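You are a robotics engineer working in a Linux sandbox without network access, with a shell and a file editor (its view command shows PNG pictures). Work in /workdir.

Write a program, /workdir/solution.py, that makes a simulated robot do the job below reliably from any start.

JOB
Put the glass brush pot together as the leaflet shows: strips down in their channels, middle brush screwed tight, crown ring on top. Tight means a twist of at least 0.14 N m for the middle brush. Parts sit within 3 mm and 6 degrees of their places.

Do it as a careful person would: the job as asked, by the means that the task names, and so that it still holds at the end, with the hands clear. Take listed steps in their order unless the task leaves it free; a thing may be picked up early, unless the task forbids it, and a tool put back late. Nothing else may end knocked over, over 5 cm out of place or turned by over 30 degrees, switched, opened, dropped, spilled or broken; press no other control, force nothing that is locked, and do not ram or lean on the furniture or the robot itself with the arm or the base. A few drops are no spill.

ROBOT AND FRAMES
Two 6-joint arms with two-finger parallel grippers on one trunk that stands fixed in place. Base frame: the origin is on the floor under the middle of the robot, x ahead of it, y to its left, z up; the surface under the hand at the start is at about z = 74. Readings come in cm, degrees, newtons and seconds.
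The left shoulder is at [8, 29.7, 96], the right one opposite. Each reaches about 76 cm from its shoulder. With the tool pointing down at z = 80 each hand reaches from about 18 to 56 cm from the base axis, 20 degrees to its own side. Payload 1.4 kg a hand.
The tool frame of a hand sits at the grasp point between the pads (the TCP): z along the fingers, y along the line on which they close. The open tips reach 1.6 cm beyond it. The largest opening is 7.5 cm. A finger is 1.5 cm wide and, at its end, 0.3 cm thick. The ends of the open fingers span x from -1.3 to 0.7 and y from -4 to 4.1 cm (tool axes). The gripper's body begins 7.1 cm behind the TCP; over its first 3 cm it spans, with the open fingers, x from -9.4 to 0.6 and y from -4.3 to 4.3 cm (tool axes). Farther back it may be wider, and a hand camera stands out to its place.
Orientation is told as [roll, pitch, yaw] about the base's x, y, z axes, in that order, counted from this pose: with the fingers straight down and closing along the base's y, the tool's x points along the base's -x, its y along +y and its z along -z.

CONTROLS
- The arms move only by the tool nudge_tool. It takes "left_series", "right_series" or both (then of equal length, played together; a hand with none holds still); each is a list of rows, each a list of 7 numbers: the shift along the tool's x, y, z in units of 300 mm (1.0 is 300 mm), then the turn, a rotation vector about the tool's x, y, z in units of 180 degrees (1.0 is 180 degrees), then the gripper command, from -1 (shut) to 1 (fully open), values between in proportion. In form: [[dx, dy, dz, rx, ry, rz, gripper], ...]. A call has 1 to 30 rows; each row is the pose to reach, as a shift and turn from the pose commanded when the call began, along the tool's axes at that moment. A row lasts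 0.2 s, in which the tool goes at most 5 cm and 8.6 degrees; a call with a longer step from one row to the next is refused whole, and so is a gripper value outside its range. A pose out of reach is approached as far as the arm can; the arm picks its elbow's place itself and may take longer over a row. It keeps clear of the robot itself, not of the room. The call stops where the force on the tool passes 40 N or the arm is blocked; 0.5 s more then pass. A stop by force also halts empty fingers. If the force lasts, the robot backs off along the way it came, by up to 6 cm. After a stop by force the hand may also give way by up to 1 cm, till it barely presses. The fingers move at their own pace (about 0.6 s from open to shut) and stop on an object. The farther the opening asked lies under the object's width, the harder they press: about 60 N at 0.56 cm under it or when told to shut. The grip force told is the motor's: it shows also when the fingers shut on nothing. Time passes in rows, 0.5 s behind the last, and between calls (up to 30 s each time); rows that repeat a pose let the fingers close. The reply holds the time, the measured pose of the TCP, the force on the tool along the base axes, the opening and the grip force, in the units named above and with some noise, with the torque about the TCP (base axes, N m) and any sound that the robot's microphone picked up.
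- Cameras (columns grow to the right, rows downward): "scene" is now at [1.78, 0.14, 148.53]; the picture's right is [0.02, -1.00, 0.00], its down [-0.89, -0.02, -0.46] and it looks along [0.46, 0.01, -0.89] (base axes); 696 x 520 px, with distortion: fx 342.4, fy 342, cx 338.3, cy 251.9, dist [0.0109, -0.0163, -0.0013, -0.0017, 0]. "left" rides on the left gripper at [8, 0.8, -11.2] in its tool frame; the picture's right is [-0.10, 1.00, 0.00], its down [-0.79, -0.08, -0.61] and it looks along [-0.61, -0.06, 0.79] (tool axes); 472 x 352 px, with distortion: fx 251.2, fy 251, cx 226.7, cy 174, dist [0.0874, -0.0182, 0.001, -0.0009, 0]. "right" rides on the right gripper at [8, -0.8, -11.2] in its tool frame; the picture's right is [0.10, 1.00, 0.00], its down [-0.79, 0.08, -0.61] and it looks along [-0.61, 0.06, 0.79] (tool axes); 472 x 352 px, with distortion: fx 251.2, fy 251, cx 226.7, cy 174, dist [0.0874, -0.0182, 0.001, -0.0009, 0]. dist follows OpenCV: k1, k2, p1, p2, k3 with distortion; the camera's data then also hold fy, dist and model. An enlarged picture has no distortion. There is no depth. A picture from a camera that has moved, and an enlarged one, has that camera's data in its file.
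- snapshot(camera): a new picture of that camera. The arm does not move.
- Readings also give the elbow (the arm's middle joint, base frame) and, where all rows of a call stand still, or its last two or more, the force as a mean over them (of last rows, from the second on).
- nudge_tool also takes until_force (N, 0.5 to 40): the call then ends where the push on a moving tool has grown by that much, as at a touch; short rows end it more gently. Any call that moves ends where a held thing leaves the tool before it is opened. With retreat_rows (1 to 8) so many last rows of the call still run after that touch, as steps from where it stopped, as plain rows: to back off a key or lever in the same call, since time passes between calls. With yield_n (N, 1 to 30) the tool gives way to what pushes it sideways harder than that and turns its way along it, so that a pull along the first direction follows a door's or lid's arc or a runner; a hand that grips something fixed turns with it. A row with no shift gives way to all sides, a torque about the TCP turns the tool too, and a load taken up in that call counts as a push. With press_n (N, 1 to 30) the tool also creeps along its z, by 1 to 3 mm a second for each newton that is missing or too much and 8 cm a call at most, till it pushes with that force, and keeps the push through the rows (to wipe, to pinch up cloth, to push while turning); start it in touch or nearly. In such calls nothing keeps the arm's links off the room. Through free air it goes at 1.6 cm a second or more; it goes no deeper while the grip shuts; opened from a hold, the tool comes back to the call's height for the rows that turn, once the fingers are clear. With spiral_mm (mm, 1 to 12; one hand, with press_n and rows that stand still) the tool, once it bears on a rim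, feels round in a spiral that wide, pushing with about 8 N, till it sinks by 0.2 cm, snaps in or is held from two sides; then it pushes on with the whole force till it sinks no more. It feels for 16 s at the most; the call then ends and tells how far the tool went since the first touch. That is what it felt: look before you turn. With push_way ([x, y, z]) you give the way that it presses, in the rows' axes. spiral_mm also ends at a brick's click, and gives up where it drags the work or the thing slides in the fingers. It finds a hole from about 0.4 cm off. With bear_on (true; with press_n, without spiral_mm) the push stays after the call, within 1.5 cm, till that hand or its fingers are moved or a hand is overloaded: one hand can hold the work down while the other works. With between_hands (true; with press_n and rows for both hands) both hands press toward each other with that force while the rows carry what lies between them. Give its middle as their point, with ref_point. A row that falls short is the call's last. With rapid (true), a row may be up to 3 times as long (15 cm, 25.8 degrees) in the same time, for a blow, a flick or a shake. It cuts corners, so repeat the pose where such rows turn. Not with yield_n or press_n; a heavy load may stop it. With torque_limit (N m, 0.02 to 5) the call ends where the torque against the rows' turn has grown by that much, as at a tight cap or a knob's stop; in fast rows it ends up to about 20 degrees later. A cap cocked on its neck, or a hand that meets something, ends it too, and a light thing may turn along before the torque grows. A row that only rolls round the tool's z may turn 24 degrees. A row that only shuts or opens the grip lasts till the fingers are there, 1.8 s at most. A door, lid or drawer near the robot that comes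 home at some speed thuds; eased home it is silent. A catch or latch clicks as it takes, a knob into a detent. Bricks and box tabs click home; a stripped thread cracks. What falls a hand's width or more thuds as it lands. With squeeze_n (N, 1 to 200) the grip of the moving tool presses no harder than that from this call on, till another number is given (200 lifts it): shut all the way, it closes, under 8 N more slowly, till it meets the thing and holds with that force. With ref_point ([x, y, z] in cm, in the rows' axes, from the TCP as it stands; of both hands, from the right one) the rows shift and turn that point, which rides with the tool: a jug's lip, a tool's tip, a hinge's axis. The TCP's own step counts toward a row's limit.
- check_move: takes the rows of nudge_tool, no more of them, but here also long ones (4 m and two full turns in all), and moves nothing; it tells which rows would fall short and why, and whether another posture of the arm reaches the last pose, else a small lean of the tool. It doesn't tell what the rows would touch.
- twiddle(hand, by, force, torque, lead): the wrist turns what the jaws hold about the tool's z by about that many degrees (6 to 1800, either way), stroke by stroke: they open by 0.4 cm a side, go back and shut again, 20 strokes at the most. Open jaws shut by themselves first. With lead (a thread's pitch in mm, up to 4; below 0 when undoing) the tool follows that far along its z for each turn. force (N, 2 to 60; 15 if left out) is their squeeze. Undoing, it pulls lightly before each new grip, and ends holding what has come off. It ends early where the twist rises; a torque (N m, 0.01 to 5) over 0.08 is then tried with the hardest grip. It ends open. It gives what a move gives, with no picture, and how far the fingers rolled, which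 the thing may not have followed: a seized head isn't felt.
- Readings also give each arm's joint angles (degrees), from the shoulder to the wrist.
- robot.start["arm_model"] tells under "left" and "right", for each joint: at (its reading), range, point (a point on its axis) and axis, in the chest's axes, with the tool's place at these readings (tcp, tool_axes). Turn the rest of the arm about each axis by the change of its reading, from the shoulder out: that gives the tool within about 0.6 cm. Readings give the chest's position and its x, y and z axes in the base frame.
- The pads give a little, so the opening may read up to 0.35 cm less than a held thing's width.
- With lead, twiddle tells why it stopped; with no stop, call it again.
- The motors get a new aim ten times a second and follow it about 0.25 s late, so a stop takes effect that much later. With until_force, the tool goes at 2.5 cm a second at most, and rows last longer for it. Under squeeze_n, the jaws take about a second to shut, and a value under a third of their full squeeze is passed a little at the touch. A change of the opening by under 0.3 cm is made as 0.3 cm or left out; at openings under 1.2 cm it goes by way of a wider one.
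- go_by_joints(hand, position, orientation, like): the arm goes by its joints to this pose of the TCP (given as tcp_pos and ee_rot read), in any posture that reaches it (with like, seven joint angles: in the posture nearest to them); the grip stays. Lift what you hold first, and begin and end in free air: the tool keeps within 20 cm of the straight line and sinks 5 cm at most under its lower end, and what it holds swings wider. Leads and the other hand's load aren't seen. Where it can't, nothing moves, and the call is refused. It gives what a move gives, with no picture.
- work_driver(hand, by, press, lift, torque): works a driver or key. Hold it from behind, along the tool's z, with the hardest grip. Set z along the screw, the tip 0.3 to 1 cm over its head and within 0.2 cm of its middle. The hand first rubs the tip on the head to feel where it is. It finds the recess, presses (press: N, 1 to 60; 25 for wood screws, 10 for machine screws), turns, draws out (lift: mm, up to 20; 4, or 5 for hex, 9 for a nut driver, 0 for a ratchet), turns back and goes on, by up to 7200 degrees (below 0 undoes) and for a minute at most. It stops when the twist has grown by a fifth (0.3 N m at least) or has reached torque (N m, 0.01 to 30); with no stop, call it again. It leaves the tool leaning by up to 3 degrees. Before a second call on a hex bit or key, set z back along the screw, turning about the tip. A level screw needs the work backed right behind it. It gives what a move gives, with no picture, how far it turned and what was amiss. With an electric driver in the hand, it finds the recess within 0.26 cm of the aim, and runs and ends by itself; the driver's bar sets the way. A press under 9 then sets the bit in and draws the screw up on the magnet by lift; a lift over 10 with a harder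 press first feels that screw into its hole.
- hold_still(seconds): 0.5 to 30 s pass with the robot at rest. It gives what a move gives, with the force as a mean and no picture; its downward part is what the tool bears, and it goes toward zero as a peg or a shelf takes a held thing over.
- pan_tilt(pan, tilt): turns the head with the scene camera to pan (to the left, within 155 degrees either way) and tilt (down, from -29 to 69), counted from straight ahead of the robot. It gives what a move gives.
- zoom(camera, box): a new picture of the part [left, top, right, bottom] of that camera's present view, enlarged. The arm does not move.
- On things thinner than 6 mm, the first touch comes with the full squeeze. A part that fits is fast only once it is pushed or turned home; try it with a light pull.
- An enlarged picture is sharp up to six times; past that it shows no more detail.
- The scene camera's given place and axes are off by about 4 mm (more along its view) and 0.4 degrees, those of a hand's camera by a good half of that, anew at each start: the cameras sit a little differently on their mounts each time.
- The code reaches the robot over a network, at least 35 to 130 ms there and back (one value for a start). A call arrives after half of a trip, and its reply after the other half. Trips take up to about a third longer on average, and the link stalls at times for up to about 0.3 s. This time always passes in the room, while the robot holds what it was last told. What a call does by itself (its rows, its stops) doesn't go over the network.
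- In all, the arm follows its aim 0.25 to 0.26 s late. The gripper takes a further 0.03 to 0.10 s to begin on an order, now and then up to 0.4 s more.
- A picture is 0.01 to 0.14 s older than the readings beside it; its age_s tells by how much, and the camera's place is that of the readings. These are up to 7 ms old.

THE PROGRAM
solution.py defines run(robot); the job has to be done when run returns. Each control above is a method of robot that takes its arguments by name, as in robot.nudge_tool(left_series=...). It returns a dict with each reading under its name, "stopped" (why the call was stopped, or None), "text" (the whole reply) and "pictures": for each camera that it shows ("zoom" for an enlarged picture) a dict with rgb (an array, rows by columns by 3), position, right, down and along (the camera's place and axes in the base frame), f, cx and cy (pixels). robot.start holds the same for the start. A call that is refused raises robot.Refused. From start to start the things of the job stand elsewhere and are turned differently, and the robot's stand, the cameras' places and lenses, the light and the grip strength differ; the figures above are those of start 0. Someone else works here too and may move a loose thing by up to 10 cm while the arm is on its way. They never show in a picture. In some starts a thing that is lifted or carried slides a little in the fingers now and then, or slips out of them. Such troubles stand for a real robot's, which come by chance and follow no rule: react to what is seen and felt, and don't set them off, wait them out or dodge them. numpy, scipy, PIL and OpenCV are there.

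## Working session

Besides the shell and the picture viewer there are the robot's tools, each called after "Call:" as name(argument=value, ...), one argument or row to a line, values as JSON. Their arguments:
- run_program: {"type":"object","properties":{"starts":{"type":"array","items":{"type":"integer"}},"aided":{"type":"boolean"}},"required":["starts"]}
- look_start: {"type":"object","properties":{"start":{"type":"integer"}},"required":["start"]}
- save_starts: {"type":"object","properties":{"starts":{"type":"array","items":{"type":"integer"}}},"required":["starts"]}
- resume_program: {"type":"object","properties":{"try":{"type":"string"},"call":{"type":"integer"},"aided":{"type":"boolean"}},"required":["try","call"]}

Start 0 reads:
t: 0.0
left_tcp_pos: [30.41, 25.04, 99.1]
left_ee_rot: [-0.3, 0.1, 0.0]
left_contact_force: [0.2, 0.3, -0.9]
left_wrist_torque: [0.02, 0.0, 0.02]
left_finger_gap: 7.51
left_gripper_force: 0.1
left_joint angles: [9.5, 4.4, 0.0, 97.5, 78.1, 89.7, 9.6]
left_elbow: [10.0, 29.29, 122.3]
right_tcp_pos: [27.09, 0.35, 99.08]
right_ee_rot: [0.4, 0.6, 0.2]
right_contact_force: [-0.1, -0.5, -0.6]
right_wrist_torque: [0.0, 0.06, 0.01]
right_finger_gap: 7.51
right_gripper_force: 0.0
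right_joint angles: [49.7, 28.9, 0.0, 65.8, 85.3, 89.3, 49.5]
right_elbow: [15.52, -18.71, 119.08]
chest position: [0.0, -0.0, 96.0]
chest axes: [[1.0, -0.0004, 0.0], [0.0004, 1.0, 0.0], [0.0, 0.0, 1.0]]
head pan, tilt: [1.2, 62.8]
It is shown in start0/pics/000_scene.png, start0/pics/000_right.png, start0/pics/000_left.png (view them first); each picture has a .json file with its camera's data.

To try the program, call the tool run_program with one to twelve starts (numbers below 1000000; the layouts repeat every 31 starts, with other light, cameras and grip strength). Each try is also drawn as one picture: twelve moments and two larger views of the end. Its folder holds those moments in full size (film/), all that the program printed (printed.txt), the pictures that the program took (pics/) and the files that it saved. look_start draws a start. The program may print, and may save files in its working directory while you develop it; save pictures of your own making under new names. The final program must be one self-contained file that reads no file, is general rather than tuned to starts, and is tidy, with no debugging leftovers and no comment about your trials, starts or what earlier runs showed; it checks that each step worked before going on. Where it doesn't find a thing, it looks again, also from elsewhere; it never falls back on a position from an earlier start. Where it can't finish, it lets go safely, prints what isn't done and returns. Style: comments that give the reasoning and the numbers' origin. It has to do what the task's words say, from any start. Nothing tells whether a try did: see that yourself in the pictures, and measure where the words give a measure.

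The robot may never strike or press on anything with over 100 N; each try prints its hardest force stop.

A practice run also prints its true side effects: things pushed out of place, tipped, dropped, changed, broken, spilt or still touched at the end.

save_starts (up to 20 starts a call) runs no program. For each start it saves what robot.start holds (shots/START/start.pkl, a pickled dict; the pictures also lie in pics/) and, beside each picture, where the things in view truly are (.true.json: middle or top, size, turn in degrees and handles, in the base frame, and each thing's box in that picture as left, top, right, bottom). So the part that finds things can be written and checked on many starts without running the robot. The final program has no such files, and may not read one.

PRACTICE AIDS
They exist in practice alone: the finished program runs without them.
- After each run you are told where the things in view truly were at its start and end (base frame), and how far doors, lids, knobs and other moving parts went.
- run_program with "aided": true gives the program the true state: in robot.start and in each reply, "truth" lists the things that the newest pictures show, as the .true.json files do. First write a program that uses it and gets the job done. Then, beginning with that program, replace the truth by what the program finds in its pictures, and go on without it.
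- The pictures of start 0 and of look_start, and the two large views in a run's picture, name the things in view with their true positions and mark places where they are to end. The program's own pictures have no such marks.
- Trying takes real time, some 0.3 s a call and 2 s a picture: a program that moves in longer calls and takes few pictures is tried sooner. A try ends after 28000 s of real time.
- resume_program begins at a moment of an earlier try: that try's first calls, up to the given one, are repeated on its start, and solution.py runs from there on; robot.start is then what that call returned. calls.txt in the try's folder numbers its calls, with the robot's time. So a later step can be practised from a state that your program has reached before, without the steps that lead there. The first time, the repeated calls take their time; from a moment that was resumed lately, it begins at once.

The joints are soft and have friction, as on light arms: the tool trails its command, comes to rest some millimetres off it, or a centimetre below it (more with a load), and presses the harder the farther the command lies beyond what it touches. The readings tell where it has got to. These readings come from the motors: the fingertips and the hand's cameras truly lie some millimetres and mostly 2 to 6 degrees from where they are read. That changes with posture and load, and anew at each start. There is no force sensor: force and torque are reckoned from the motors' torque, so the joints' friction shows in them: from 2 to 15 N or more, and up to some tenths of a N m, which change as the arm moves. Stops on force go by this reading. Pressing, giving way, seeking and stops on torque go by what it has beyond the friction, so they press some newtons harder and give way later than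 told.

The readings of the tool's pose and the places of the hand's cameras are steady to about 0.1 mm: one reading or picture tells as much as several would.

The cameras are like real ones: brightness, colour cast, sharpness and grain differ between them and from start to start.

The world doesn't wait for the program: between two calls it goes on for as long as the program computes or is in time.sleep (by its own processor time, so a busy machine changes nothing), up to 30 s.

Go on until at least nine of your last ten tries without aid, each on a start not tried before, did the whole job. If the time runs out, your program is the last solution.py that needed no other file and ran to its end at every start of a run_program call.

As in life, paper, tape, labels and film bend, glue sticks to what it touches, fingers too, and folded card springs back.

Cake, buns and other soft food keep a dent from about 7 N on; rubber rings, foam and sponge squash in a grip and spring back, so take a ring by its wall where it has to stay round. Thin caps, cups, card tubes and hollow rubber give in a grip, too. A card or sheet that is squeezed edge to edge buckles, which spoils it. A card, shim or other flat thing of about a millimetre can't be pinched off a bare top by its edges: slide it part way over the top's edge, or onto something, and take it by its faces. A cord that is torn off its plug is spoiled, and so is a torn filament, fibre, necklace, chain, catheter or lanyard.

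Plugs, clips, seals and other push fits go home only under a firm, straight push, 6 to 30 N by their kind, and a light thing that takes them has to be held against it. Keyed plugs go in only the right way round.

```bash
cd /workdir; ls -laR . | head -50; cat start0/pics/*.json; nproc; free -g; python3 -c "import cv2, numpy, scipy, sys; print(cv2.__version__, numpy.__version__, scipy.__version__, sys.version)"
```

```text
.:
total 16
drwxr-xr-x  4 agent agent 4096 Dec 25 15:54 .
drwxr-xr-x 22 root  root  4096 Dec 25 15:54 ..
drwxr-xr-x  2 agent agent 4096 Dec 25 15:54 pics
drwxr-xr-x  3 agent agent 4096 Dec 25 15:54 start0

./pics:
total 8
drwxr-xr-x 2 agent agent 4096 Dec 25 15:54 .
drwxr-xr-x 4 agent agent 4096 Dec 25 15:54 ..

./start0:
total 12
drwxr-xr-x 3 agent agent 4096 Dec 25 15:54 .
drwxr-xr-x 4 agent agent 4096 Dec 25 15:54 ..
drwxr-xr-x 2 agent agent 4096 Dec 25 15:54 pics

./start0/pics:
total 960
drwxr-xr-x 2 agent agent   4096 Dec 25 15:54 .
drwxr-xr-x 3 agent agent   4096 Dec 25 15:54 ..
-rw-r--r-- 1 agent agent    274 Jan  1  1970 000_left.json
-rw-r--r-- 1 agent agent 225090 Jan  1  1970 000_left.png
-rw-r--r-- 1 agent agent    272 Jan  1  1970 000_right.json
-rw-r--r-- 1 agent agent 231520 Jan  1  1970 000_right.png
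-rw-r--r-- 1 agent agent    274 Jan  1  1970 000_scene.json
-rw-r--r-- 1 agent agent 500976 Jan  1  1970 000_scene.png
{"position": [22.49, 25.97, 110.31], "right": [0.0978, 0.9952, -0.0073], "down": [0.7887, -0.073, 0.6104], "along": [0.6069, -0.0654, -0.792], "f": 251.2, "cx": 226.7, "cy": 174.0, "fy": 251.0, "dist": [0.0874, -0.0182, 0.001, -0.0009, 0], "model": "radial", "age_s": 0.042}{"position": [19.21, -0.57, 110.36], "right": [-0.1008, 0.9949, 0.0072], "down": [0.7935, 0.0759, 0.6039], "along": [0.6002, 0.0665, -0.797], "f": 251.2, "cx": 226.7, "cy": 174.0, "fy": 251.0, "dist": [0.0874, -0.0182, 0.001, -0.0009, 0], "model": "radial", "age_s": 0.03}{"position": [1.78, 0.14, 148.53], "right": [0.0213, -0.9998, 0.0], "down": [-0.8895, -0.0189, -0.4565], "along": [0.4564, 0.0097, -0.8897], "f": 342.4, "cx": 338.3, "cy": 251.9, "fy": 342.0, "dist": [0.0109, -0.0163, -0.0013, -0.0017, 0], "model": "radial", "age_s": 0.014}2
               total        used        free      shared  buff/cache   available
Mem:               3           0           3           0           0           3
Swap:              0           0           0
4.12.0 2.3.5 1.16.1 3.13.15 (main, Aug  5 2026, 12:25:43) [GCC 15.3.0]
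```

View /workdir/start0/pics/000_scene.png

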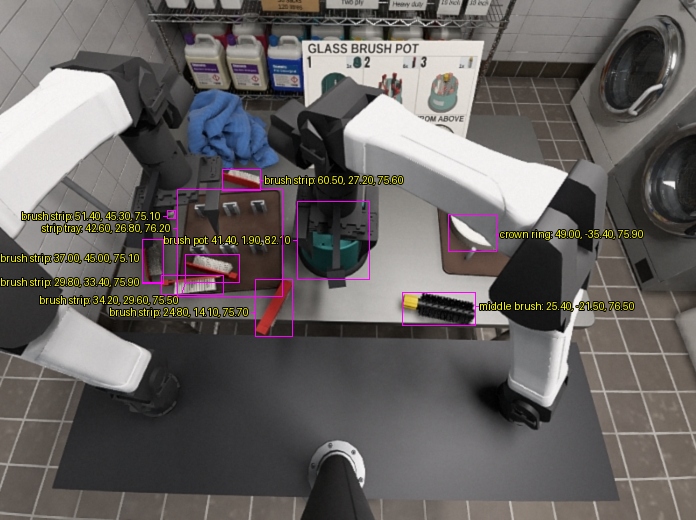

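View /workdir/start0/pics/000_right.png

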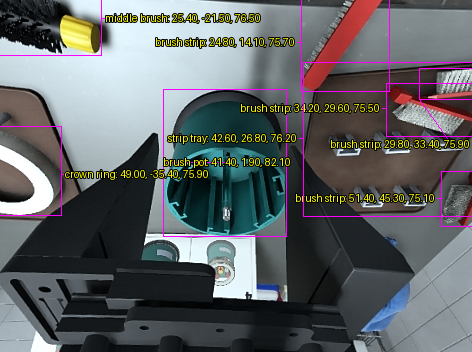

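View /workdir/start0/pics/000_left.png

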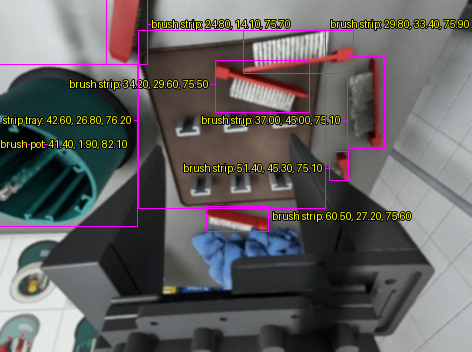

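Call:
save_starts(
  starts=[0,1,2,3,4,5,6,7,8,9,10,11,12,13,14,15],
)

```text
shots/0: start.pkl, pics/000_scene.true.json, pics/000_right.true.json, pics/000_left.true.json
shots/1: start.pkl, pics/000_scene.true.json, pics/000_right.true.json, pics/000_left.true.json
shots/2: start.pkl, pics/000_scene.true.json, pics/000_right.true.json, pics/000_left.true.json
shots/3: start.pkl, pics/000_scene.true.json, pics/000_right.true.json, pics/000_left.true.json
shots/4: start.pkl, pics/000_scene.true.json, pics/000_right.true.json, pics/000_left.true.json
shots/5: start.pkl, pics/000_scene.true.json, pics/000_right.true.json, pics/000_left.true.json
shots/6: start.pkl, pics/000_scene.true.json, pics/000_right.true.json, pics/000_left.true.json
shots/7: start.pkl, pics/000_scene.true.json, pics/000_right.true.json, pics/000_left.true.json
shots/8: start.pkl, pics/000_scene.true.json, pics/000_right.true.json, pics/000_left.true.json
shots/9: start.pkl, pics/000_scene.true.json, pics/000_right.true.json, pics/000_left.true.json
shots/10: start.pkl, pics/000_scene.true.json, pics/000_right.true.json, pics/000_left.true.json
shots/11: start.pkl, pics/000_scene.true.json, pics/000_right.true.json, pics/000_left.true.json
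shots/12: start.pkl, pics/000_scene.true.json, pics/000_right.true.json, pics/000_left.true.json
shots/13: start.pkl, pics/000_scene.true.json, pics/000_right.true.json, pics/000_left.true.json
shots/14: start.pkl, pics/000_scene.true.json, pics/000_right.true.json, pics/000_left.true.json
shots/15: start.pkl, pics/000_scene.true.json, pics/000_right.true.json, pics/000_left.true.json
```

Call:
look_start(
  start=1,
)

```text
t: 0.0
left_tcp_pos: [27.78, 43.85, 101.61]
left_ee_rot: [0.6, -0.1, 0.2]
left_contact_force: [0.2, -0.5, -0.1]
left_wrist_torque: [0.01, 0.03, -0.02]
left_finger_gap: 7.5
left_gripper_force: 0.0
left_joint angles: [-27.6, 5.3, 0.0, 90.8, 83.5, 90.5, -27.4]
left_elbow: [9.99, 32.1, 122.31]
right_tcp_pos: [32.35, -22.54, 99.04]
right_ee_rot: [0.0, 0.2, -0.1]
right_contact_force: [0.0, 0.3, -0.5]
right_wrist_torque: [0.02, -0.01, 0.01]
right_finger_gap: 7.5
right_gripper_force: 0.1
right_joint angles: [13.6, 9.9, 0.0, 91.4, 78.8, 89.9, 13.7]
right_elbow: [12.4, -28.49, 122.0]
chest position: [-0.0, -0.01, 96.0]
chest axes: [[1.0, -0.0004, 0.0], [0.0004, 1.0, 0.0], [0.0, 0.0, 1.0]]
head pan, tilt: [-15.9, 59.3]
pictures: runs/002_start1/pics/000_scene.png, runs/002_start1/pics/000_right.png, runs/002_start1/pics/000_left.png
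```

```bash
cd /workdir; cat shots/0/pics/000_scene.true.json; echo; python3 -c "
import pickle
s=pickle.load(open('shots/0/start.pkl','rb'))
for k,v in s.items():
    if k=='pictures':
        for c,p in v.items(): print(c,{a:(b if a!='rgb' else b.shape) for a,b in p.items()})
    else: print(k,repr(v))
"
```

```text
{"time_s": 0.0, "things": [{"name": "brush pot", "centre": [41.4, 1.9, 82.1], "size": [17.6, 17.6, 16.3], "yaw": 83.0, "tilt": 0, "foot_top_z": [74.0, 90.3], "box": [297, 201, 369, 279]}, {"name": "brush strip", "centre": [34.2, 29.6, 75.5], "size": [2.4, 3.4, 13.0], "yaw": -11.0, "tilt": 90, "foot_top_z": [74.2, 76.9], "box": [185, 254, 239, 282]}, {"name": "brush strip", "centre": [51.4, 45.3, 75.1], "size": [2.4, 3.4, 13.0], "yaw": -67.0, "tilt": 90, "foot_top_z": [73.8, 76.5], "box": [167, 210, 175, 218]}, {"name": "brush strip", "centre": [24.8, 14.1, 75.7], "size": [2.4, 3.4, 13.0], "yaw": -112.0, "tilt": 90, "foot_top_z": [74.0, 77.3], "box": [255, 279, 292, 336]}, {"name": "brush strip", "centre": [29.8, 33.4, 75.9], "size": [2.4, 3.4, 13.0], "yaw": -172.0, "tilt": 90, "foot_top_z": [74.2, 77.6], "box": [161, 275, 223, 294]}, {"name": "brush strip", "centre": [60.5, 27.2, 75.6], "size": [2.4, 3.4, 13.0], "yaw": 179.0, "tilt": 94, "foot_top_z": [73.6, 77.6], "box": [222, 169, 260, 190]}, {"name": "brush strip", "centre": [37.0, 45.0, 75.1], "size": [2.4, 3.4, 13.0], "yaw": 109.0, "tilt": 90, "foot_top_z": [73.8, 76.5], "box": [142, 239, 163, 283]}, {"name": "crown ring", "centre": [49.0, -35.4, 75.9], "size": [16.6, 16.6, 3.1], "yaw": -70.0, "tilt": 0, "foot_top_z": [74.4, 77.5], "box": [448, 214, 496, 251]}, {"name": "middle brush", "centre": [25.4, -21.5, 76.5], "size": [5.2, 4.9, 15.4], "yaw": -11.0, "tilt": 90, "foot_top_z": [74.0, 78.9], "box":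 [402, 292, 475, 325]}, {"name": "strip tray", "centre": [42.6, 26.8, 76.2], "size": [24.0, 28.0, 4.4], "yaw": -84.0, "tilt": 0, "foot_top_z": [74.0, 78.4], "box": [177, 189, 282, 296]}]}
stopped None
text 't: 0.0\nleft_tcp_pos: [30.41, 25.04, 99.1]\nleft_ee_rot: [-0.3, 0.1, 0.0]\nleft_contact_force: [0.2, 0.3, -0.9]\nleft_wrist_torque: [0.02, 0.0, 0.02]\nleft_finger_gap: 7.51\nleft_gripper_force: 0.1\nleft_joint angles: [9.5, 4.4, 0.0, 97.5, 78.1, 89.7, 9.6]\nleft_elbow: [10.0, 29.29, 122.3]\nright_tcp_pos: [27.09, 0.35, 99.08]\nright_ee_rot: [0.4, 0.6, 0.2]\nright_contact_force: [-0.1, -0.5, -0.6]\nright_wrist_torque: [0.0, 0.06, 0.01]\nright_finger_gap: 7.51\nright_gripper_force: 0.0\nright_joint angles: [49.7, 28.9, 0.0, 65.8, 85.3, 89.3, 49.5]\nright_elbow: [15.52, -18.71, 119.08]\nchest position: [0.0, -0.0, 96.0]\nchest axes: [[1.0, -0.0004, 0.0], [0.0004, 1.0, 0.0], [0.0, 0.0, 1.0]]\nhead pan, tilt: [1.2, 62.8]'
t 0.0
left_tcp_pos [30.41, 25.04, 99.1]
left_ee_rot [-0.3, 0.1, 0.0]
left_contact_force [0.2, 0.3, -0.9]
left_wrist_torque [0.02, 0.0, 0.02]
left_finger_gap 7.51
left_gripper_force 0.1
left_joint angles [9.5, 4.4, 0.0, 97.5, 78.1, 89.7, 9.6]
left_elbow [10.0, 29.29, 122.3]
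right_tcp_pos [27.09, 0.35, 99.08]
right_ee_rot [0.4, 0.6, 0.2]
right_contact_force [-0.1, -0.5, -0.6]
right_wrist_torque [0.0, 0.06, 0.01]
right_finger_gap 7.51
right_gripper_force 0.0
right_joint angles [49.7, 28.9, 0.0, 65.8, 85.3, 89.3, 49.5]
right_elbow [15.52, -18.71, 119.08]
chest position [0.0, -0.0, 96.0]
chest axes [[1.0, -0.0004, 0.0], [0.0004, 1.0, 0.0], [0.0, 0.0, 1.0]]
head pan, tilt [1.2, 62.8]
scene {'position': array([1.7800e+00, 1.4000e-01, 1.4853e+02]), 'right': array([ 0.0213, -0.9998,  0.    ]), 'down': array([-0.8895, -0.0189, -0.4565]), 'along': array([ 0.4564,  0.0097, -0.8897]), 'f': 342.4, 'cx': 338.3, 'cy': 251.9, 'fy': 342.0, 'dist': array([ 0.0109, -0.0163, -0.0013, -0.0017,  0.    ]), 'model': 'radial', 'age_s': 0.014, 'rgb': (520, 696, 3)}
right {'position': array([ 19.21,  -0.57, 110.36]), 'right': array([-0.1008,  0.9949,  0.0072]), 'down': array([0.7935, 0.0759, 0.6039]), 'along': array([ 0.6002,  0.0665, -0.797 ]), 'f': 251.2, 'cx': 226.7, 'cy': 174.0, 'fy': 251.0, 'dist': array([ 0.0874, -0.0182,  0.001 , -0.0009,  0.    ]), 'model': 'radial', 'age_s': 0.03, 'rgb': (352, 472, 3)}
left {'position': array([ 22.49,  25.97, 110.31]), 'right': array([ 0.0978,  0.9952, -0.0073]), 'down': array([ 0.7887, -0.073 ,  0.6104]), 'along': array([ 0.6069, -0.0654, -0.792 ]), 'f': 251.2, 'cx': 226.7, 'cy': 174.0, 'fy': 251.0, 'dist': array([ 0.0874, -0.0182,  0.001 , -0.0009,  0.    ]), 'model': 'radial', 'age_s': 0.042, 'rgb': (352, 472, 3)}
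arm_model {'left': {'at': [9.55, 4.44, 0.0, 97.55, 78.1, 89.66, 9.56], 'range': [[-148.0, 173.0], [-88.0, 118.0], [0.0, 0.0], [2.0, 175.0], [-88.0, 88.0], [2.0, 178.0], [-118.0, 118.0]], 'point': [[6.0, 30.0, -4.09], [7.97, 29.67, 0.0], [7.97, 29.67, 0.0], [9.99, 29.33, 26.32], [34.85, 25.15, 27.1], [38.73, 24.5, 19.7], [34.83, 25.13, 16.17]], 'axis': [[0.0, 0.0, -1.0], [0.1658, 0.9862, 0.0], [0.0, 0.0, 0.0], [0.1658, 0.9862, 0.0], [0.1658, 0.9862, 0.0], [0.9862, -0.1658, -0.0015], [0.0025, 0.0055, 1.0]], 'slides': [False, False, False, False, False, False, False], 'tcp': [30.4, 25.06, 3.08], 'tool_axes': [[-1.0, -0.0003, 0.0025], [-0.0003, 1.0, -0.0055], [-0.0025, -0.0055, -1.0]]}, 'right': {'at': [49.69, 28.92, 0.0, 65.81, 85.32, 89.25, 49.48], 'range': [[-148.0, 173.0], [-88.0, 118.0], [0.0, 0.0], [2.0, 175.0], [-88.0, 88.0], [2.0, 178.0], [-118.0, 118.0]], 'point': [[6.0, -30.0, -4.09], [7.29, -28.47, 0.0], [7.29, -28.47, 0.0], [15.55, -18.74, 23.11], [31.67, 0.26, 27.07], [34.22, 3.26, 19.66], [31.63, 0.28, 16.14]], 'axis': [[0.0, 0.0, 1.0], [-0.7625, 0.6469, 0.0], [0.0, 0.0, 0.0], [-0.7625, 0.6469, 0.0], [-0.7625, 0.6469, 0.0], [-0.6469, -0.7625, 0.0009], [-0.0105, 0.0077, -0.9999]], 'slides': [False, False, False, False, False, False, False], 'tcp': [27.09, 0.36, 3.08], 'tool_axes': [[-0.9999, -0.0037, 0.0105], [-0.0036, 1.0, 0.0078], [-0.0105, 0.0077, -0.9999]]}}
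```

```bash
cd /workdir; mkdir -p view; python3 -c "
from PIL import Image
for g in range(4):
    W=Image.new('RGB',(696*2,520*2))
    for i in range(4):
        W.paste(Image.open(f'shots/{g*4+i}/pics/000_scene.png'),((i%2)*696,(i//2)*520))
    W.save(f'view/m{g}.png')
"
```

```text
(no output)
```

View /workdir/view/m0.png

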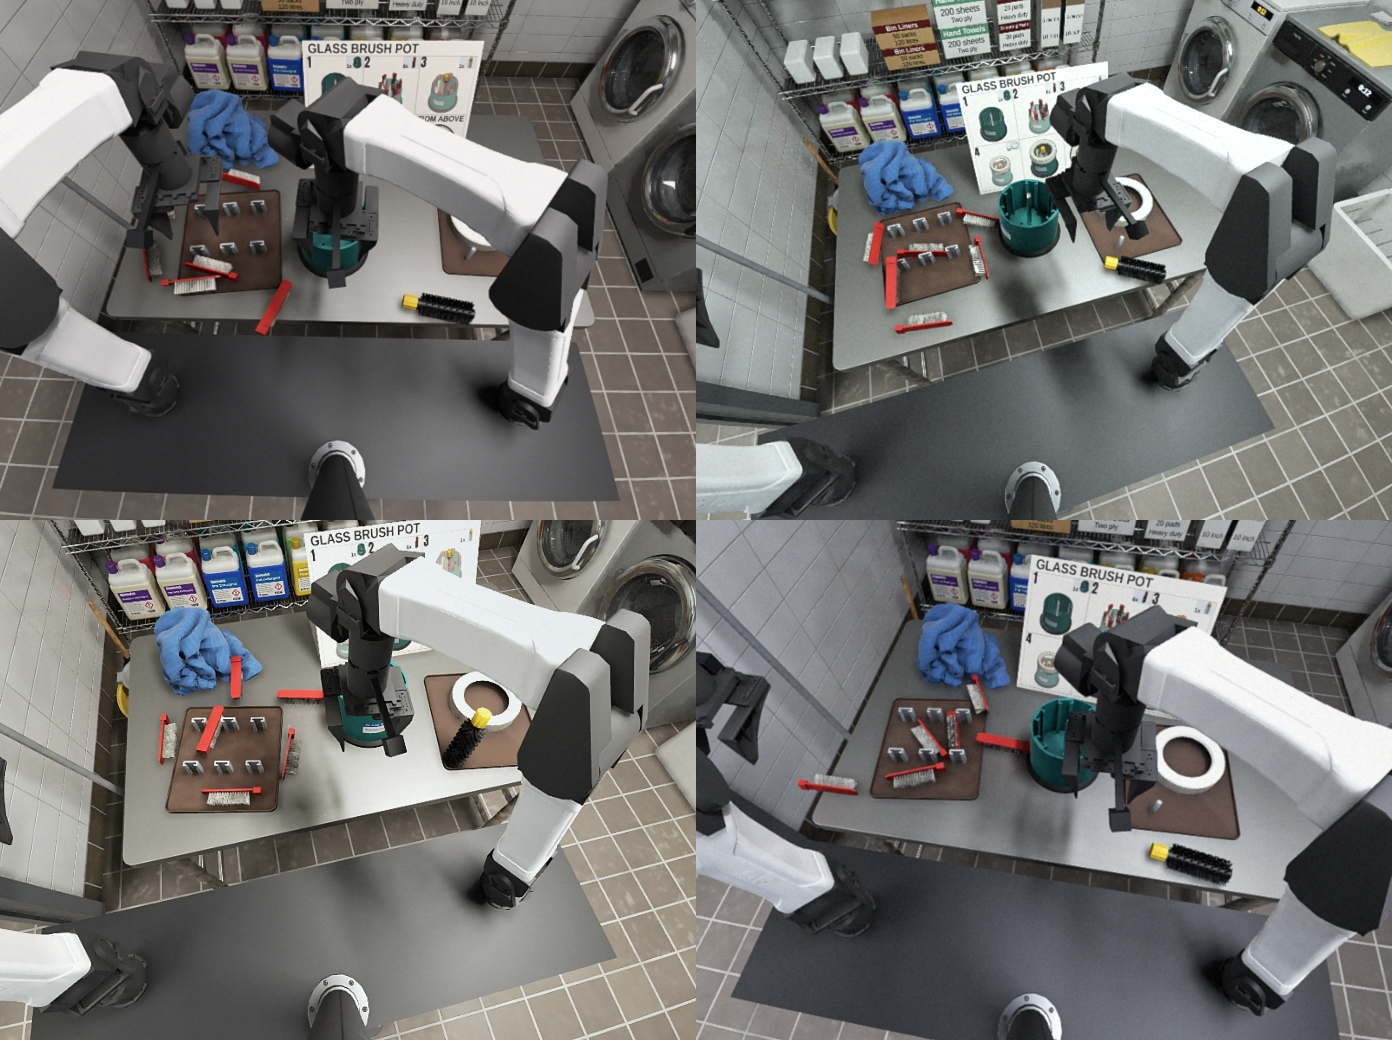

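View /workdir/view/m1.png

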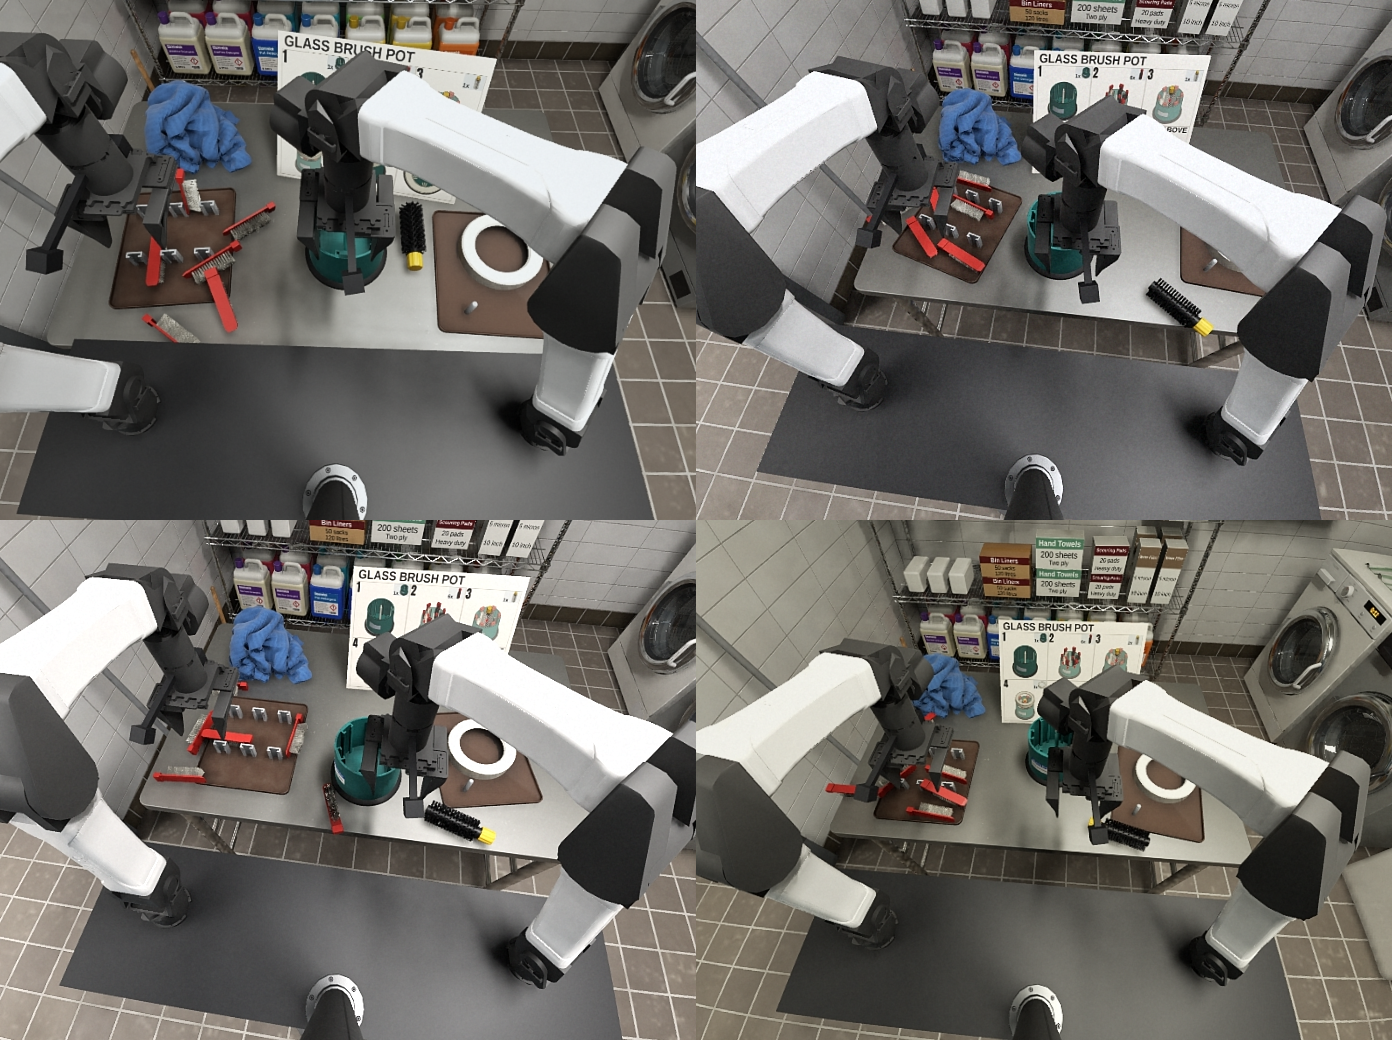

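View /workdir/view/m2.png

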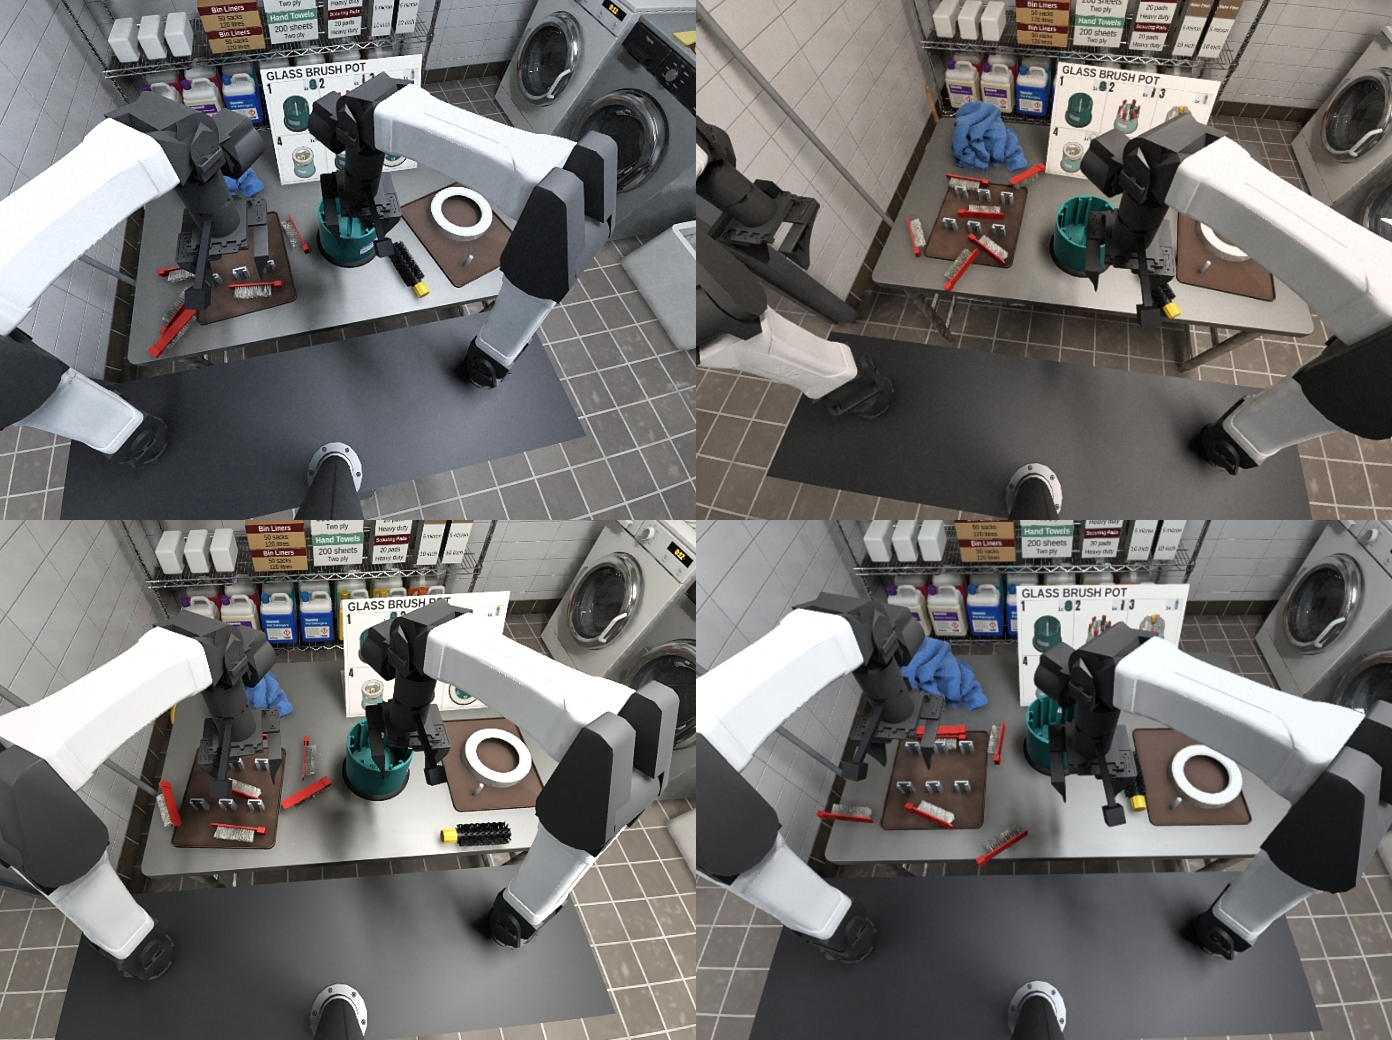

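Call:
save_starts(
  starts=[16,17,18,19,20],
)

```text
shots/16: start.pkl, pics/000_scene.true.json, pics/000_right.true.json, pics/000_left.true.json
shots/17: start.pkl, pics/000_scene.true.json, pics/000_right.true.json, pics/000_left.true.json
shots/18: start.pkl, pics/000_scene.true.json, pics/000_right.true.json, pics/000_left.true.json
shots/19: start.pkl, pics/000_scene.true.json, pics/000_right.true.json, pics/000_left.true.json
shots/20: start.pkl, pics/000_scene.true.json, pics/000_right.true.json, pics/000_left.true.json
```

```bash
cd /workdir; python3 - <<'E'
import json,glob
for s in range(21):
    T={}
    for c in ['scene','left','right']:
        for t in json.load(open(f'shots/{s}/pics/000_{c}.true.json'))['things']:
            T[(t['name'],tuple(t['centre']))]=t
    print(s,' | '.join(f"{t['name'].replace('brush strip','s')[:8]} {t['centre']} y{t['yaw']:.0f} t{t['tilt']}" + (f" z{t['foot_top_z']}" if t['name']=='brush pot' else '') for k,t in sorted(T.items())))
    
E
cat > solution.py <<'E'
import numpy as np
from scipy.spatial.transform import Rotation as Rot
R0=np.diag([-1.,1,-1])
def pose(r,h):
    return np.array(r[h+'_tcp_pos']), Rot.from_euler('xyz',r[h+'_ee_rot'],degrees=True).as_matrix()@R0
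def run(robot):
    print(dir(robot))
    r=robot.start
    r=robot.go_by_joints(hand='right',position=[20,-50,105],orientation=[0,0,-40])
    print(r['text'])
    r=robot.go_by_joints(hand='left',position=[15,50,105],orientation=[0,0,40])
    print(r['text'])
    r=robot.pan_tilt(pan=0,tilt=55)
    print(r['text'],r['pictures'].keys())
    r=robot.snapshot(camera='scene')
    print(r['text'],r.keys())
    for box in ([280,60,520,240],[290,80,400,162],[380,80,490,162],[290,150,400,232],[380,150,490,232],[280,230,396,317],[130,200,320,380],[400,200,590,380]):
        r=robot.zoom(camera='scene',box=box)
        print({k:v for k,v in r['pictures']['zoom'].items() if k!='rgb'},r['pictures']['zoom']['rgb'].shape)
    print(r['text'])
E
```

```text
0 brush po [41.4, 1.9, 82.1] y83 t0 z[74.0, 90.3] | s [24.8, 14.1, 75.7] y-112 t90 | s [29.8, 33.4, 75.9] y-172 t90 | s [34.2, 29.6, 75.5] y-11 t90 | s [37.0, 45.0, 75.1] y109 t90 | s [51.4, 45.3, 75.1] y-67 t90 | s [60.5, 27.2, 75.6] y179 t94 | crown ri [49.0, -35.4, 75.9] y-70 t0 | middle b [25.4, -21.5, 76.5] y-11 t90 | strip tr [42.6, 26.8, 76.2] y-84 t0
1 brush po [52.2, -15.3, 82.1] y-172 t0 z[74.0, 90.3] | s [33.1, 16.0, 75.1] y169 t90 | s [44.5, 22.0, 77.0] y82 t78 | s [46.6, 0.4, 75.7] y-88 t90 | s [53.1, 14.0, 75.5] y161 t90 | s [58.6, 26.9, 75.7] y80 t90 | s [58.9, -2.0, 75.8] y-130 t84 | crown ri [53.6, -44.6, 75.9] y-89 t0 | middle b [31.7, -37.8, 76.6] y150 t89 | ring tra [49.6, -43.1, 76.7] y-89 t0
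2 brush po [52.2, -20.4, 82.1] y-88 t0 z[74.0, 90.3] | s [37.5, 14.1, 75.5] y-14 t90 | s [45.2, -0.5, 75.1] y69 t90 | s [55.3, 16.8, 76.1] y-113 t90 | s [55.9, 27.4, 75.1] y82 t90 | s [60.6, -6.0, 75.7] y-14 t90 | s [69.7, 9.6, 75.8] y83 t88 | crown ri [49.4, -49.7, 75.9] y-99 t0 | middle b [36.6, -37.8, 82.1] y-80 t15 | strip tr [48.5, 14.0, 76.2] y-102 t0
3 brush po [47.1, 0.8, 82.1] y101 t0 z[74.0, 90.3] | s [31.5, 50.7, 75.1] y-179 t90 | s [36.3, 32.6, 75.5] y20 t90 | s [46.1, 32.9, 75.5] y-46 t90 | s [48.0, 15.0, 75.7] y-4 t90 | s [49.3, 27.7, 75.9] y-72 t88 | s [60.8, 24.5, 76.2] y64 t95 | crown ri [50.8, -26.9, 75.9] y-88 t0 | middle b [26.4, -26.7, 76.5] y170 t90 | ring tra [46.7, -25.5, 76.7] y-88 t0 | strip tr [45.6, 31.9, 76.2] y-82 t0
4 brush po [39.5, -0.6, 82.1] y86 t0 z[74.0, 90.3] | brush po [65.3, -6.0, 87.3] y-100 t0 | s [20.6, 32.1, 75.1] y144 t90 | s [26.9, 23.3, 76.7] y115 t78 | s [34.9, 26.5, 76.0] y-25 t86 | s [35.7, 38.6, 76.1] y98 t90 | s [45.1, 20.2, 75.7] y63 t95 | s [49.0, 32.9, 80.6] y6 t11 | crown ri [39.9, -33.0, 75.9] y-92 t0 | middle b [42.7, -14.8, 76.5] y-89 t90 | ring tra [35.9, -31.4, 76.7] y-92 t0 | strip tr [40.1, 36.0, 76.2] y-84 t0
5 brush po [44.5, -0.5, 82.1] y-1 t0 z[74.0, 90.3] | s [38.1, 22.6, 76.1] y153 t90 | s [42.0, 33.3, 76.1] y133 t90 | s [49.8, 44.0, 75.1] y-127 t90 | s [52.1, 32.2, 76.1] y120 t90 | s [52.7, 23.8, 75.5] y-25 t90 | s [62.1, 25.4, 75.8] y-11 t90 | crown ri [51.0, -45.3, 75.9] y66 t0 | middle b [31.1, -28.3, 76.5] y-39 t90 | strip tr [48.7, 25.8, 76.2] y-107 t0
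6 brush po [43.2, -0.9, 82.1] y-155 t0 z[74.0, 90.3] | s [32.9, 6.1, 75.5] y111 t88 | s [35.8, 43.3, 75.9] y-124 t97 | s [47.5, 35.2, 76.1] y-2 t90 | s [49.0, 43.4, 75.6] y-80 t94 | s [50.9, 17.7, 75.8] y-97 t90 | s [64.6, 41.8, 75.1] y2 t90 | crown ri [53.6, -28.9, 75.9] y-12 t0 | middle b [32.0, -22.7, 76.5] y-20 t90 | ring tra [52.2, -29.0, 76.7] y-78 t0 | strip tr [48.5, 29.0, 76.2] y-90 t0
7 brush po [54.6, -1.1, 82.1] y-118 t0 z[74.0, 90.3] | s [34.9, 30.6, 75.5] y170 t90 | s [39.1, 54.2, 75.7] y179 t90 | s [39.6, 28.2, 77.0] y162 t79 | s [44.3, 43.8, 76.0] y150 t86 | s [47.5, 29.4, 75.5] y161 t90 | s [62.9, 41.6, 76.4] y-115 t82 | crown ri [51.3, -32.6, 75.9] y-99 t0 | middle b [32.7, -18.1, 76.5] y164 t90 | ring tra [47.6, -30.5, 76.7] y-99 t0 | strip tr [46.1, 34.5, 76.2] y-90 t0
8 brush po [45.5, -13.2, 82.1] y-55 t0 z[74.0, 90.3] | s [27.9, 31.0, 75.7] y-133 t90 | s [33.3, 30.5, 75.7] y-108 t95 | s [34.7, 12.6, 75.5] y-10 t90 | s [42.7, 29.6, 76.0] y125 t98 | s [49.1, 1.3, 75.1] y-78 t90 | s [51.3, 26.0, 76.1] y-91 t90 | crown ri [46.8, -45.0, 75.9] y-160 t0 | middle b [32.7, -25.6, 76.5] y104 t90 | ring tra [42.5, -43.9, 76.7] y-74 t0 | strip tr [43.4, 15.8, 76.2] y-85 t0
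9 brush po [49.3, -6.0, 82.1] y160 t0 z[74.0, 90.3] | s [38.5, 24.9, 75.9] y-41 t97 | s [45.4, 18.4, 75.5] y144 t90 | s [47.1, 39.1, 75.1] y-57 t90 | s [56.9, 23.0, 75.5] y-180 t90 | s [66.9, 29.8, 75.9] y14 t93 | s [71.2, 12.0, 76.3] y50 t98 | crown ri [58.6, -45.7, 75.9] y-96 t0 | middle b [38.9, -24.9, 76.5] y118 t90
10 brush po [45.7, -13.4, 82.1] y-7 t0 z[74.0, 90.3] | s [30.7, 21.0, 75.5] y-14 t90 | s [38.7, 38.3, 75.7] y113 t90 | s [39.2, 4.8, 75.7] y29 t90 | s [41.9, 21.3, 75.5] y152 t90 | s [50.2, 3.9, 75.1] y82 t90 | s [57.6, 21.8, 75.1] y-4 t90 | crown ri [46.4, -45.2, 75.9] y101 t0 | middle b [25.8, -33.5, 76.5] y179 t90 | ring tra [46.2, -43.2, 76.7] y-90 t0 | strip tr [41.5, 23.2, 76.2] y-96 t0
11 brush po [52.0, -6.1, 82.1] y-4 t0 z[74.0, 90.3] | s [25.7, 7.6, 75.1] y-150 t90 | s [32.9, 23.8, 75.9] y171 t93 | s [33.5, 43.9, 75.1] y173 t90 | s [53.4, 24.3, 75.5] y-5 t90 | s [53.5, 9.8, 75.1] y-99 t90 | s [56.1, 24.4, 76.1] y0 t90 | crown ri [41.9, -42.3, 75.9] y143 t0 | middle b [40.5, -24.2, 76.5] y-88 t90 | ring tra [43.5, -39.0, 76.7] y-90 t0 | strip tr [43.5, 24.0, 76.2] y-90 t0
12 brush po [59.8, -6.8, 82.1] y55 t0 z[74.0, 90.3] | s [38.0, 29.5, 75.1] y-177 t90 | s [38.2, 9.8, 75.1] y14 t90 | s [43.6, 21.3, 75.5] y-18 t90 | s [56.1, 28.6, 75.5] y-27 t90 | s [59.8, 14.1, 76.5] y17 t85 | s [71.9, 37.0, 75.6] y-22 t89 | crown ri [57.7, -41.6, 75.9] y-40 t0 | middle b [36.8, -38.1, 76.5] y168 t90 | strip tr [54.7, 23.4, 76.2] y-89 t0
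13 brush po [45.6, -14.4, 82.1] y6 t0 z[74.0, 90.3] | brush po [67.3, -18.6, 87.3] y-91 t0 | s [22.3, 11.3, 76.4] y-128 t99 | s [22.4, 23.1, 75.1] y174 t90 | s [38.7, 19.4, 75.5] y-26 t90 | s [43.9, 3.3, 75.9] y-82 t90 | s [54.4, 11.9, 75.5] y-173 t88 | s [57.1, 15.7, 75.1] y13 t90 | crown ri [42.9, -55.7, 75.9] y-79 t0 | middle b [38.9, -33.9, 76.5] y99 t90 | strip tr [38.5, 14.0, 76.2] y-90 t0
14 brush po [50.4, -8.3, 82.1] y-122 t0 z[74.0, 90.3] | s [40.5, 28.7, 75.5] y20 t90 | s [45.2, 21.8, 77.3] y162 t74 | s [48.0, 20.6, 75.5] y167 t90 | s [52.9, 22.4, 76.1] y9 t90 | s [55.4, 28.3, 76.1] y44 t90 | s [63.2, 20.6, 76.3] y-68 t90 | crown ri [54.2, -42.0, 75.9] y-101 t0 | middle b [42.3, -32.1, 82.1] y-101 t0 | ring tra [50.6, -39.8, 76.7] y-101 t0 | strip tr [52.8, 27.9, 76.2] y-72 t0
15 brush po [41.5, -11.6, 82.1] y86 t0 z[74.0, 90.3] | s [32.5, 28.7, 75.6] y-10 t90 | s [39.7, 14.5, 76.1] y-77 t97 | s [40.9, 3.2, 75.7] y-29 t90 | s [46.3, 36.6, 75.9] y-116 t90 | s [47.7, 43.6, 75.1] y-141 t90 | s [62.6, 42.9, 75.1] y127 t90 | crown ri [48.9, -42.0, 75.9] y-95 t0 | middle b [25.7, -26.2, 76.5] y-23 t90 | strip tr [47.3, 26.2, 76.2] y-98 t0
16 brush po [57.8, -6.0, 82.1] y119 t0 z[74.0, 90.3] | s [37.5, 29.4, 75.1] y178 t90 | s [43.3, 15.6, 75.6] y93 t90 | s [54.6, 26.5, 75.5] y11 t90 | s [55.9, 10.4, 75.1] y10 t90 | s [64.0, 32.6, 76.1] y7 t90 | s [70.9, 34.2, 75.1] y13 t90 | crown ri [55.1, -37.4, 75.9] y-105 t0 | middle b [44.0, -26.7, 82.1] y-105 t0 | ring tra [51.6, -34.9, 76.7] y-105 t0 | strip tr [53.5, 29.0, 76.2] y-90 t0
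17 brush po [50.7, -14.7, 82.1] y-171 t0 z[74.0, 90.3] | s [30.3, 8.8, 75.1] y136 t90 | s [41.5, 14.9, 77.0] y52 t79 | s [44.5, 3.3, 75.6] y-144 t89 | s [50.0, 22.1, 75.5] y-103 t90 | s [52.1, -0.2, 75.7] y-177 t90 | s [53.0, 14.5, 75.5] y-29 t90 | crown ri [56.9, -49.0, 75.9] y-94 t0 | middle b [52.3, -29.8, 76.5] y-91 t90 | ring tra [53.0, -47.2, 76.7] y-94 t0 | strip tr [51.6, 18.2, 76.2] y-103 t0
18 brush po [57.1, -11.0, 82.1] y-164 t0 z[74.0, 90.3] | s [37.4, 21.7, 75.1] y173 t90 | s [43.1, 8.2, 75.6] y-87 t95 | s [44.2, 24.9, 75.5] y-14 t90 | s [55.6, 19.1, 75.5] y168 t90 | s [65.9, 3.4, 75.1] y-26 t90 | s [67.4, 26.8, 75.5] y-5 t90 | crown ri [52.3, -51.7, 75.9] y-90 t0 | middle b [48.1, -34.4, 76.5] y94 t90 | strip tr [55.5, 23.4, 76.2] y-90 t0
19 brush po [41.6, -5.6, 82.1] y-179 t0 z[74.0, 90.3] | s [26.2, 13.5, 75.1] y22 t90 | s [34.5, 37.2, 76.1] y120 t90 | s [41.6, 18.0, 75.8] y-91 t90 | s [42.5, 29.3, 75.5] y8 t90 | s [45.4, 43.2, 75.8] y-59 t87 | s [53.3, 26.4, 76.1] y-174 t90 | crown ri [47.5, -35.5, 75.9] y-90 t0 | middle b [26.8, -20.7, 76.5] y-64 t90 | ring tra [43.5, -34.0, 76.7] y-90 t0 | strip tr [43.5, 29.0, 76.2] y-90 t0
20 brush po [50.0, -12.1, 82.1] y-20 t0 z[74.0, 90.3] | s [40.0, 25.0, 77.0] y38 t79 | s [40.4, 13.5, 76.1] y-164 t90 | s [50.2, 2.3, 75.7] y26 t90 | s [51.9, 25.1, 76.1] y2 t90 | s [58.3, 17.9, 75.5] y170 t90 | s [60.0, 33.4, 75.9] y127 t96 | crown ri [59.6, -42.1, 75.9] y180 t0 | middle b [30.5, -33.6, 76.5] y-15 t90 | strip tr [48.2, 19.4, 76.2] y-95 t0
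```

Call:
run_program(
  starts=[0],
  aided=true,
)

```text
start 0: the program crashed; ended at 0 s after 1 calls; force stops 0; side effects: none; picture: runs/004_start0/film.png
truly, at the start (base frame, cm): brush pot middle [41.4, 1.9, 82.1], turned 83.0 degrees; brush strip middle [34.2, 29.6, 75.5], turned -11.0 degrees; brush strip middle [51.4, 45.3, 75.1], turned -67.0 degrees; brush strip middle [24.8, 14.1, 75.7], turned -112.0 degrees; brush strip middle [29.8, 33.4, 75.9], turned -172.0 degrees; brush strip middle [60.5, 27.2, 75.6], turned 179.0 degrees; brush strip middle [37.0, 45.0, 75.1], turned 109.0 degrees; crown ring middle [49.0, -35.4, 75.9], turned -70.0 degrees; middle brush middle [25.4, -21.5, 76.5], turned -11.0 degrees; strip tray middle [42.6, 26.8, 76.2], turned -84.0 degrees
truly, at the end (base frame, cm): brush pot middle [41.4, 1.9, 82.1], turned 83.0 degrees; brush strip middle [34.2, 29.6, 75.5], turned -11.0 degrees; brush strip middle [51.4, 45.3, 75.1], turned -67.0 degrees; brush strip middle [24.8, 14.1, 75.7], turned -112.0 degrees; brush strip middle [29.8, 33.4, 75.9], turned -172.0 degrees; brush strip middle [60.5, 27.2, 75.6], turned 179.0 degrees; brush strip middle [37.0, 45.0, 75.1], turned 109.0 degrees; crown ring middle [49.0, -35.4, 75.9], turned -70.0 degrees; middle brush middle [25.4, -21.5, 76.5], turned -11.0 degrees; strip tray middle [42.6, 26.8, 76.2], turned -84.0 degrees
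['Refused', '__class__', '__delattr__', '__dict__', '__dir__', '__doc__', '__eq__', '__firstlineno__', '__format__', '__ge__', '__getattr__', '__getattribute__', '__getstate__', '__gt__', '__hash__', '__init__', '__init_subclass__', '__le__', '__lt__', '__module__', '__ne__', '__new__', '__reduce__', '__reduce_ex__', '__repr__', '__setattr__', '__sizeof__', '__static_attributes__', '__str__', '__subclasshook__', '__weakref__', '_answer', '_n', 'start']
Traceback (most recent call last):
  File "solution.py", line 9, in run
    r=robot.go_by_joints(hand='right',position=[20,-50,105],orientation=[0,0,-40])
Refused: it found no way there; nothing moved
```

```bash
cd /workdir; cat > solution.py <<'E'
import numpy as np
from scipy.spatial.transform import Rotation as Rot
R0=np.diag([-1.,1,-1])
def pose(r,h):
    return np.array(r[h+'_tcp_pos']), Rot.from_euler('xyz',r[h+'_ee_rot'],degrees=True).as_matrix()@R0
def ori(*e): return Rot.from_euler('xyz',e,degrees=True).as_matrix()@R0
def run(robot):
    r=robot.start
    cmd={h:pose(r,h) for h in ('left','right')}
    def move(h,p,R,g=1):
        p0,Ra=cmd[h]; d=Ra.T@(np.array(p)-p0); w=Rot.from_matrix(Ra.T@R).as_rotvec(degrees=True)
        n=int(max(np.linalg.norm(d)/4,np.linalg.norm(w)/8))+1
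        rows=[[*(d*k/n/30),*(w*k/n/180),g] for k in range(1,n+1)]
        r=robot.nudge_tool(**{h+'_series':rows}); cmd[h]=(np.array(p,float),R); print(r['text'],r['pictures'].keys()); return r
    move('right',[18,-55,105],ori(0,0,-50))
    move('left',[18,52,105],ori(0,0,50))
    r=robot.pan_tilt(pan=0,tilt=55)
    print(r['text'],r['pictures'].keys())
    r=robot.snapshot(camera='scene')
    print(r['text'],r.keys())
    for box in ([280,70,520,250],[290,90,400,172],[380,90,490,172],[290,160,400,242],[380,160,490,242],[280,230,396,317],[130,200,320,380],[400,200,590,380]):
        r=robot.zoom(camera='scene',box=box)
        print({k:v for k,v in r['pictures']['zoom'].items() if k!='rgb'},r['pictures']['zoom']['rgb'].shape)
    print(r['text'])
    print(robot.check_move(left_series=[[-2,0,0,0,0,0,1]])['text'])
E
```

```text
(no output)
```

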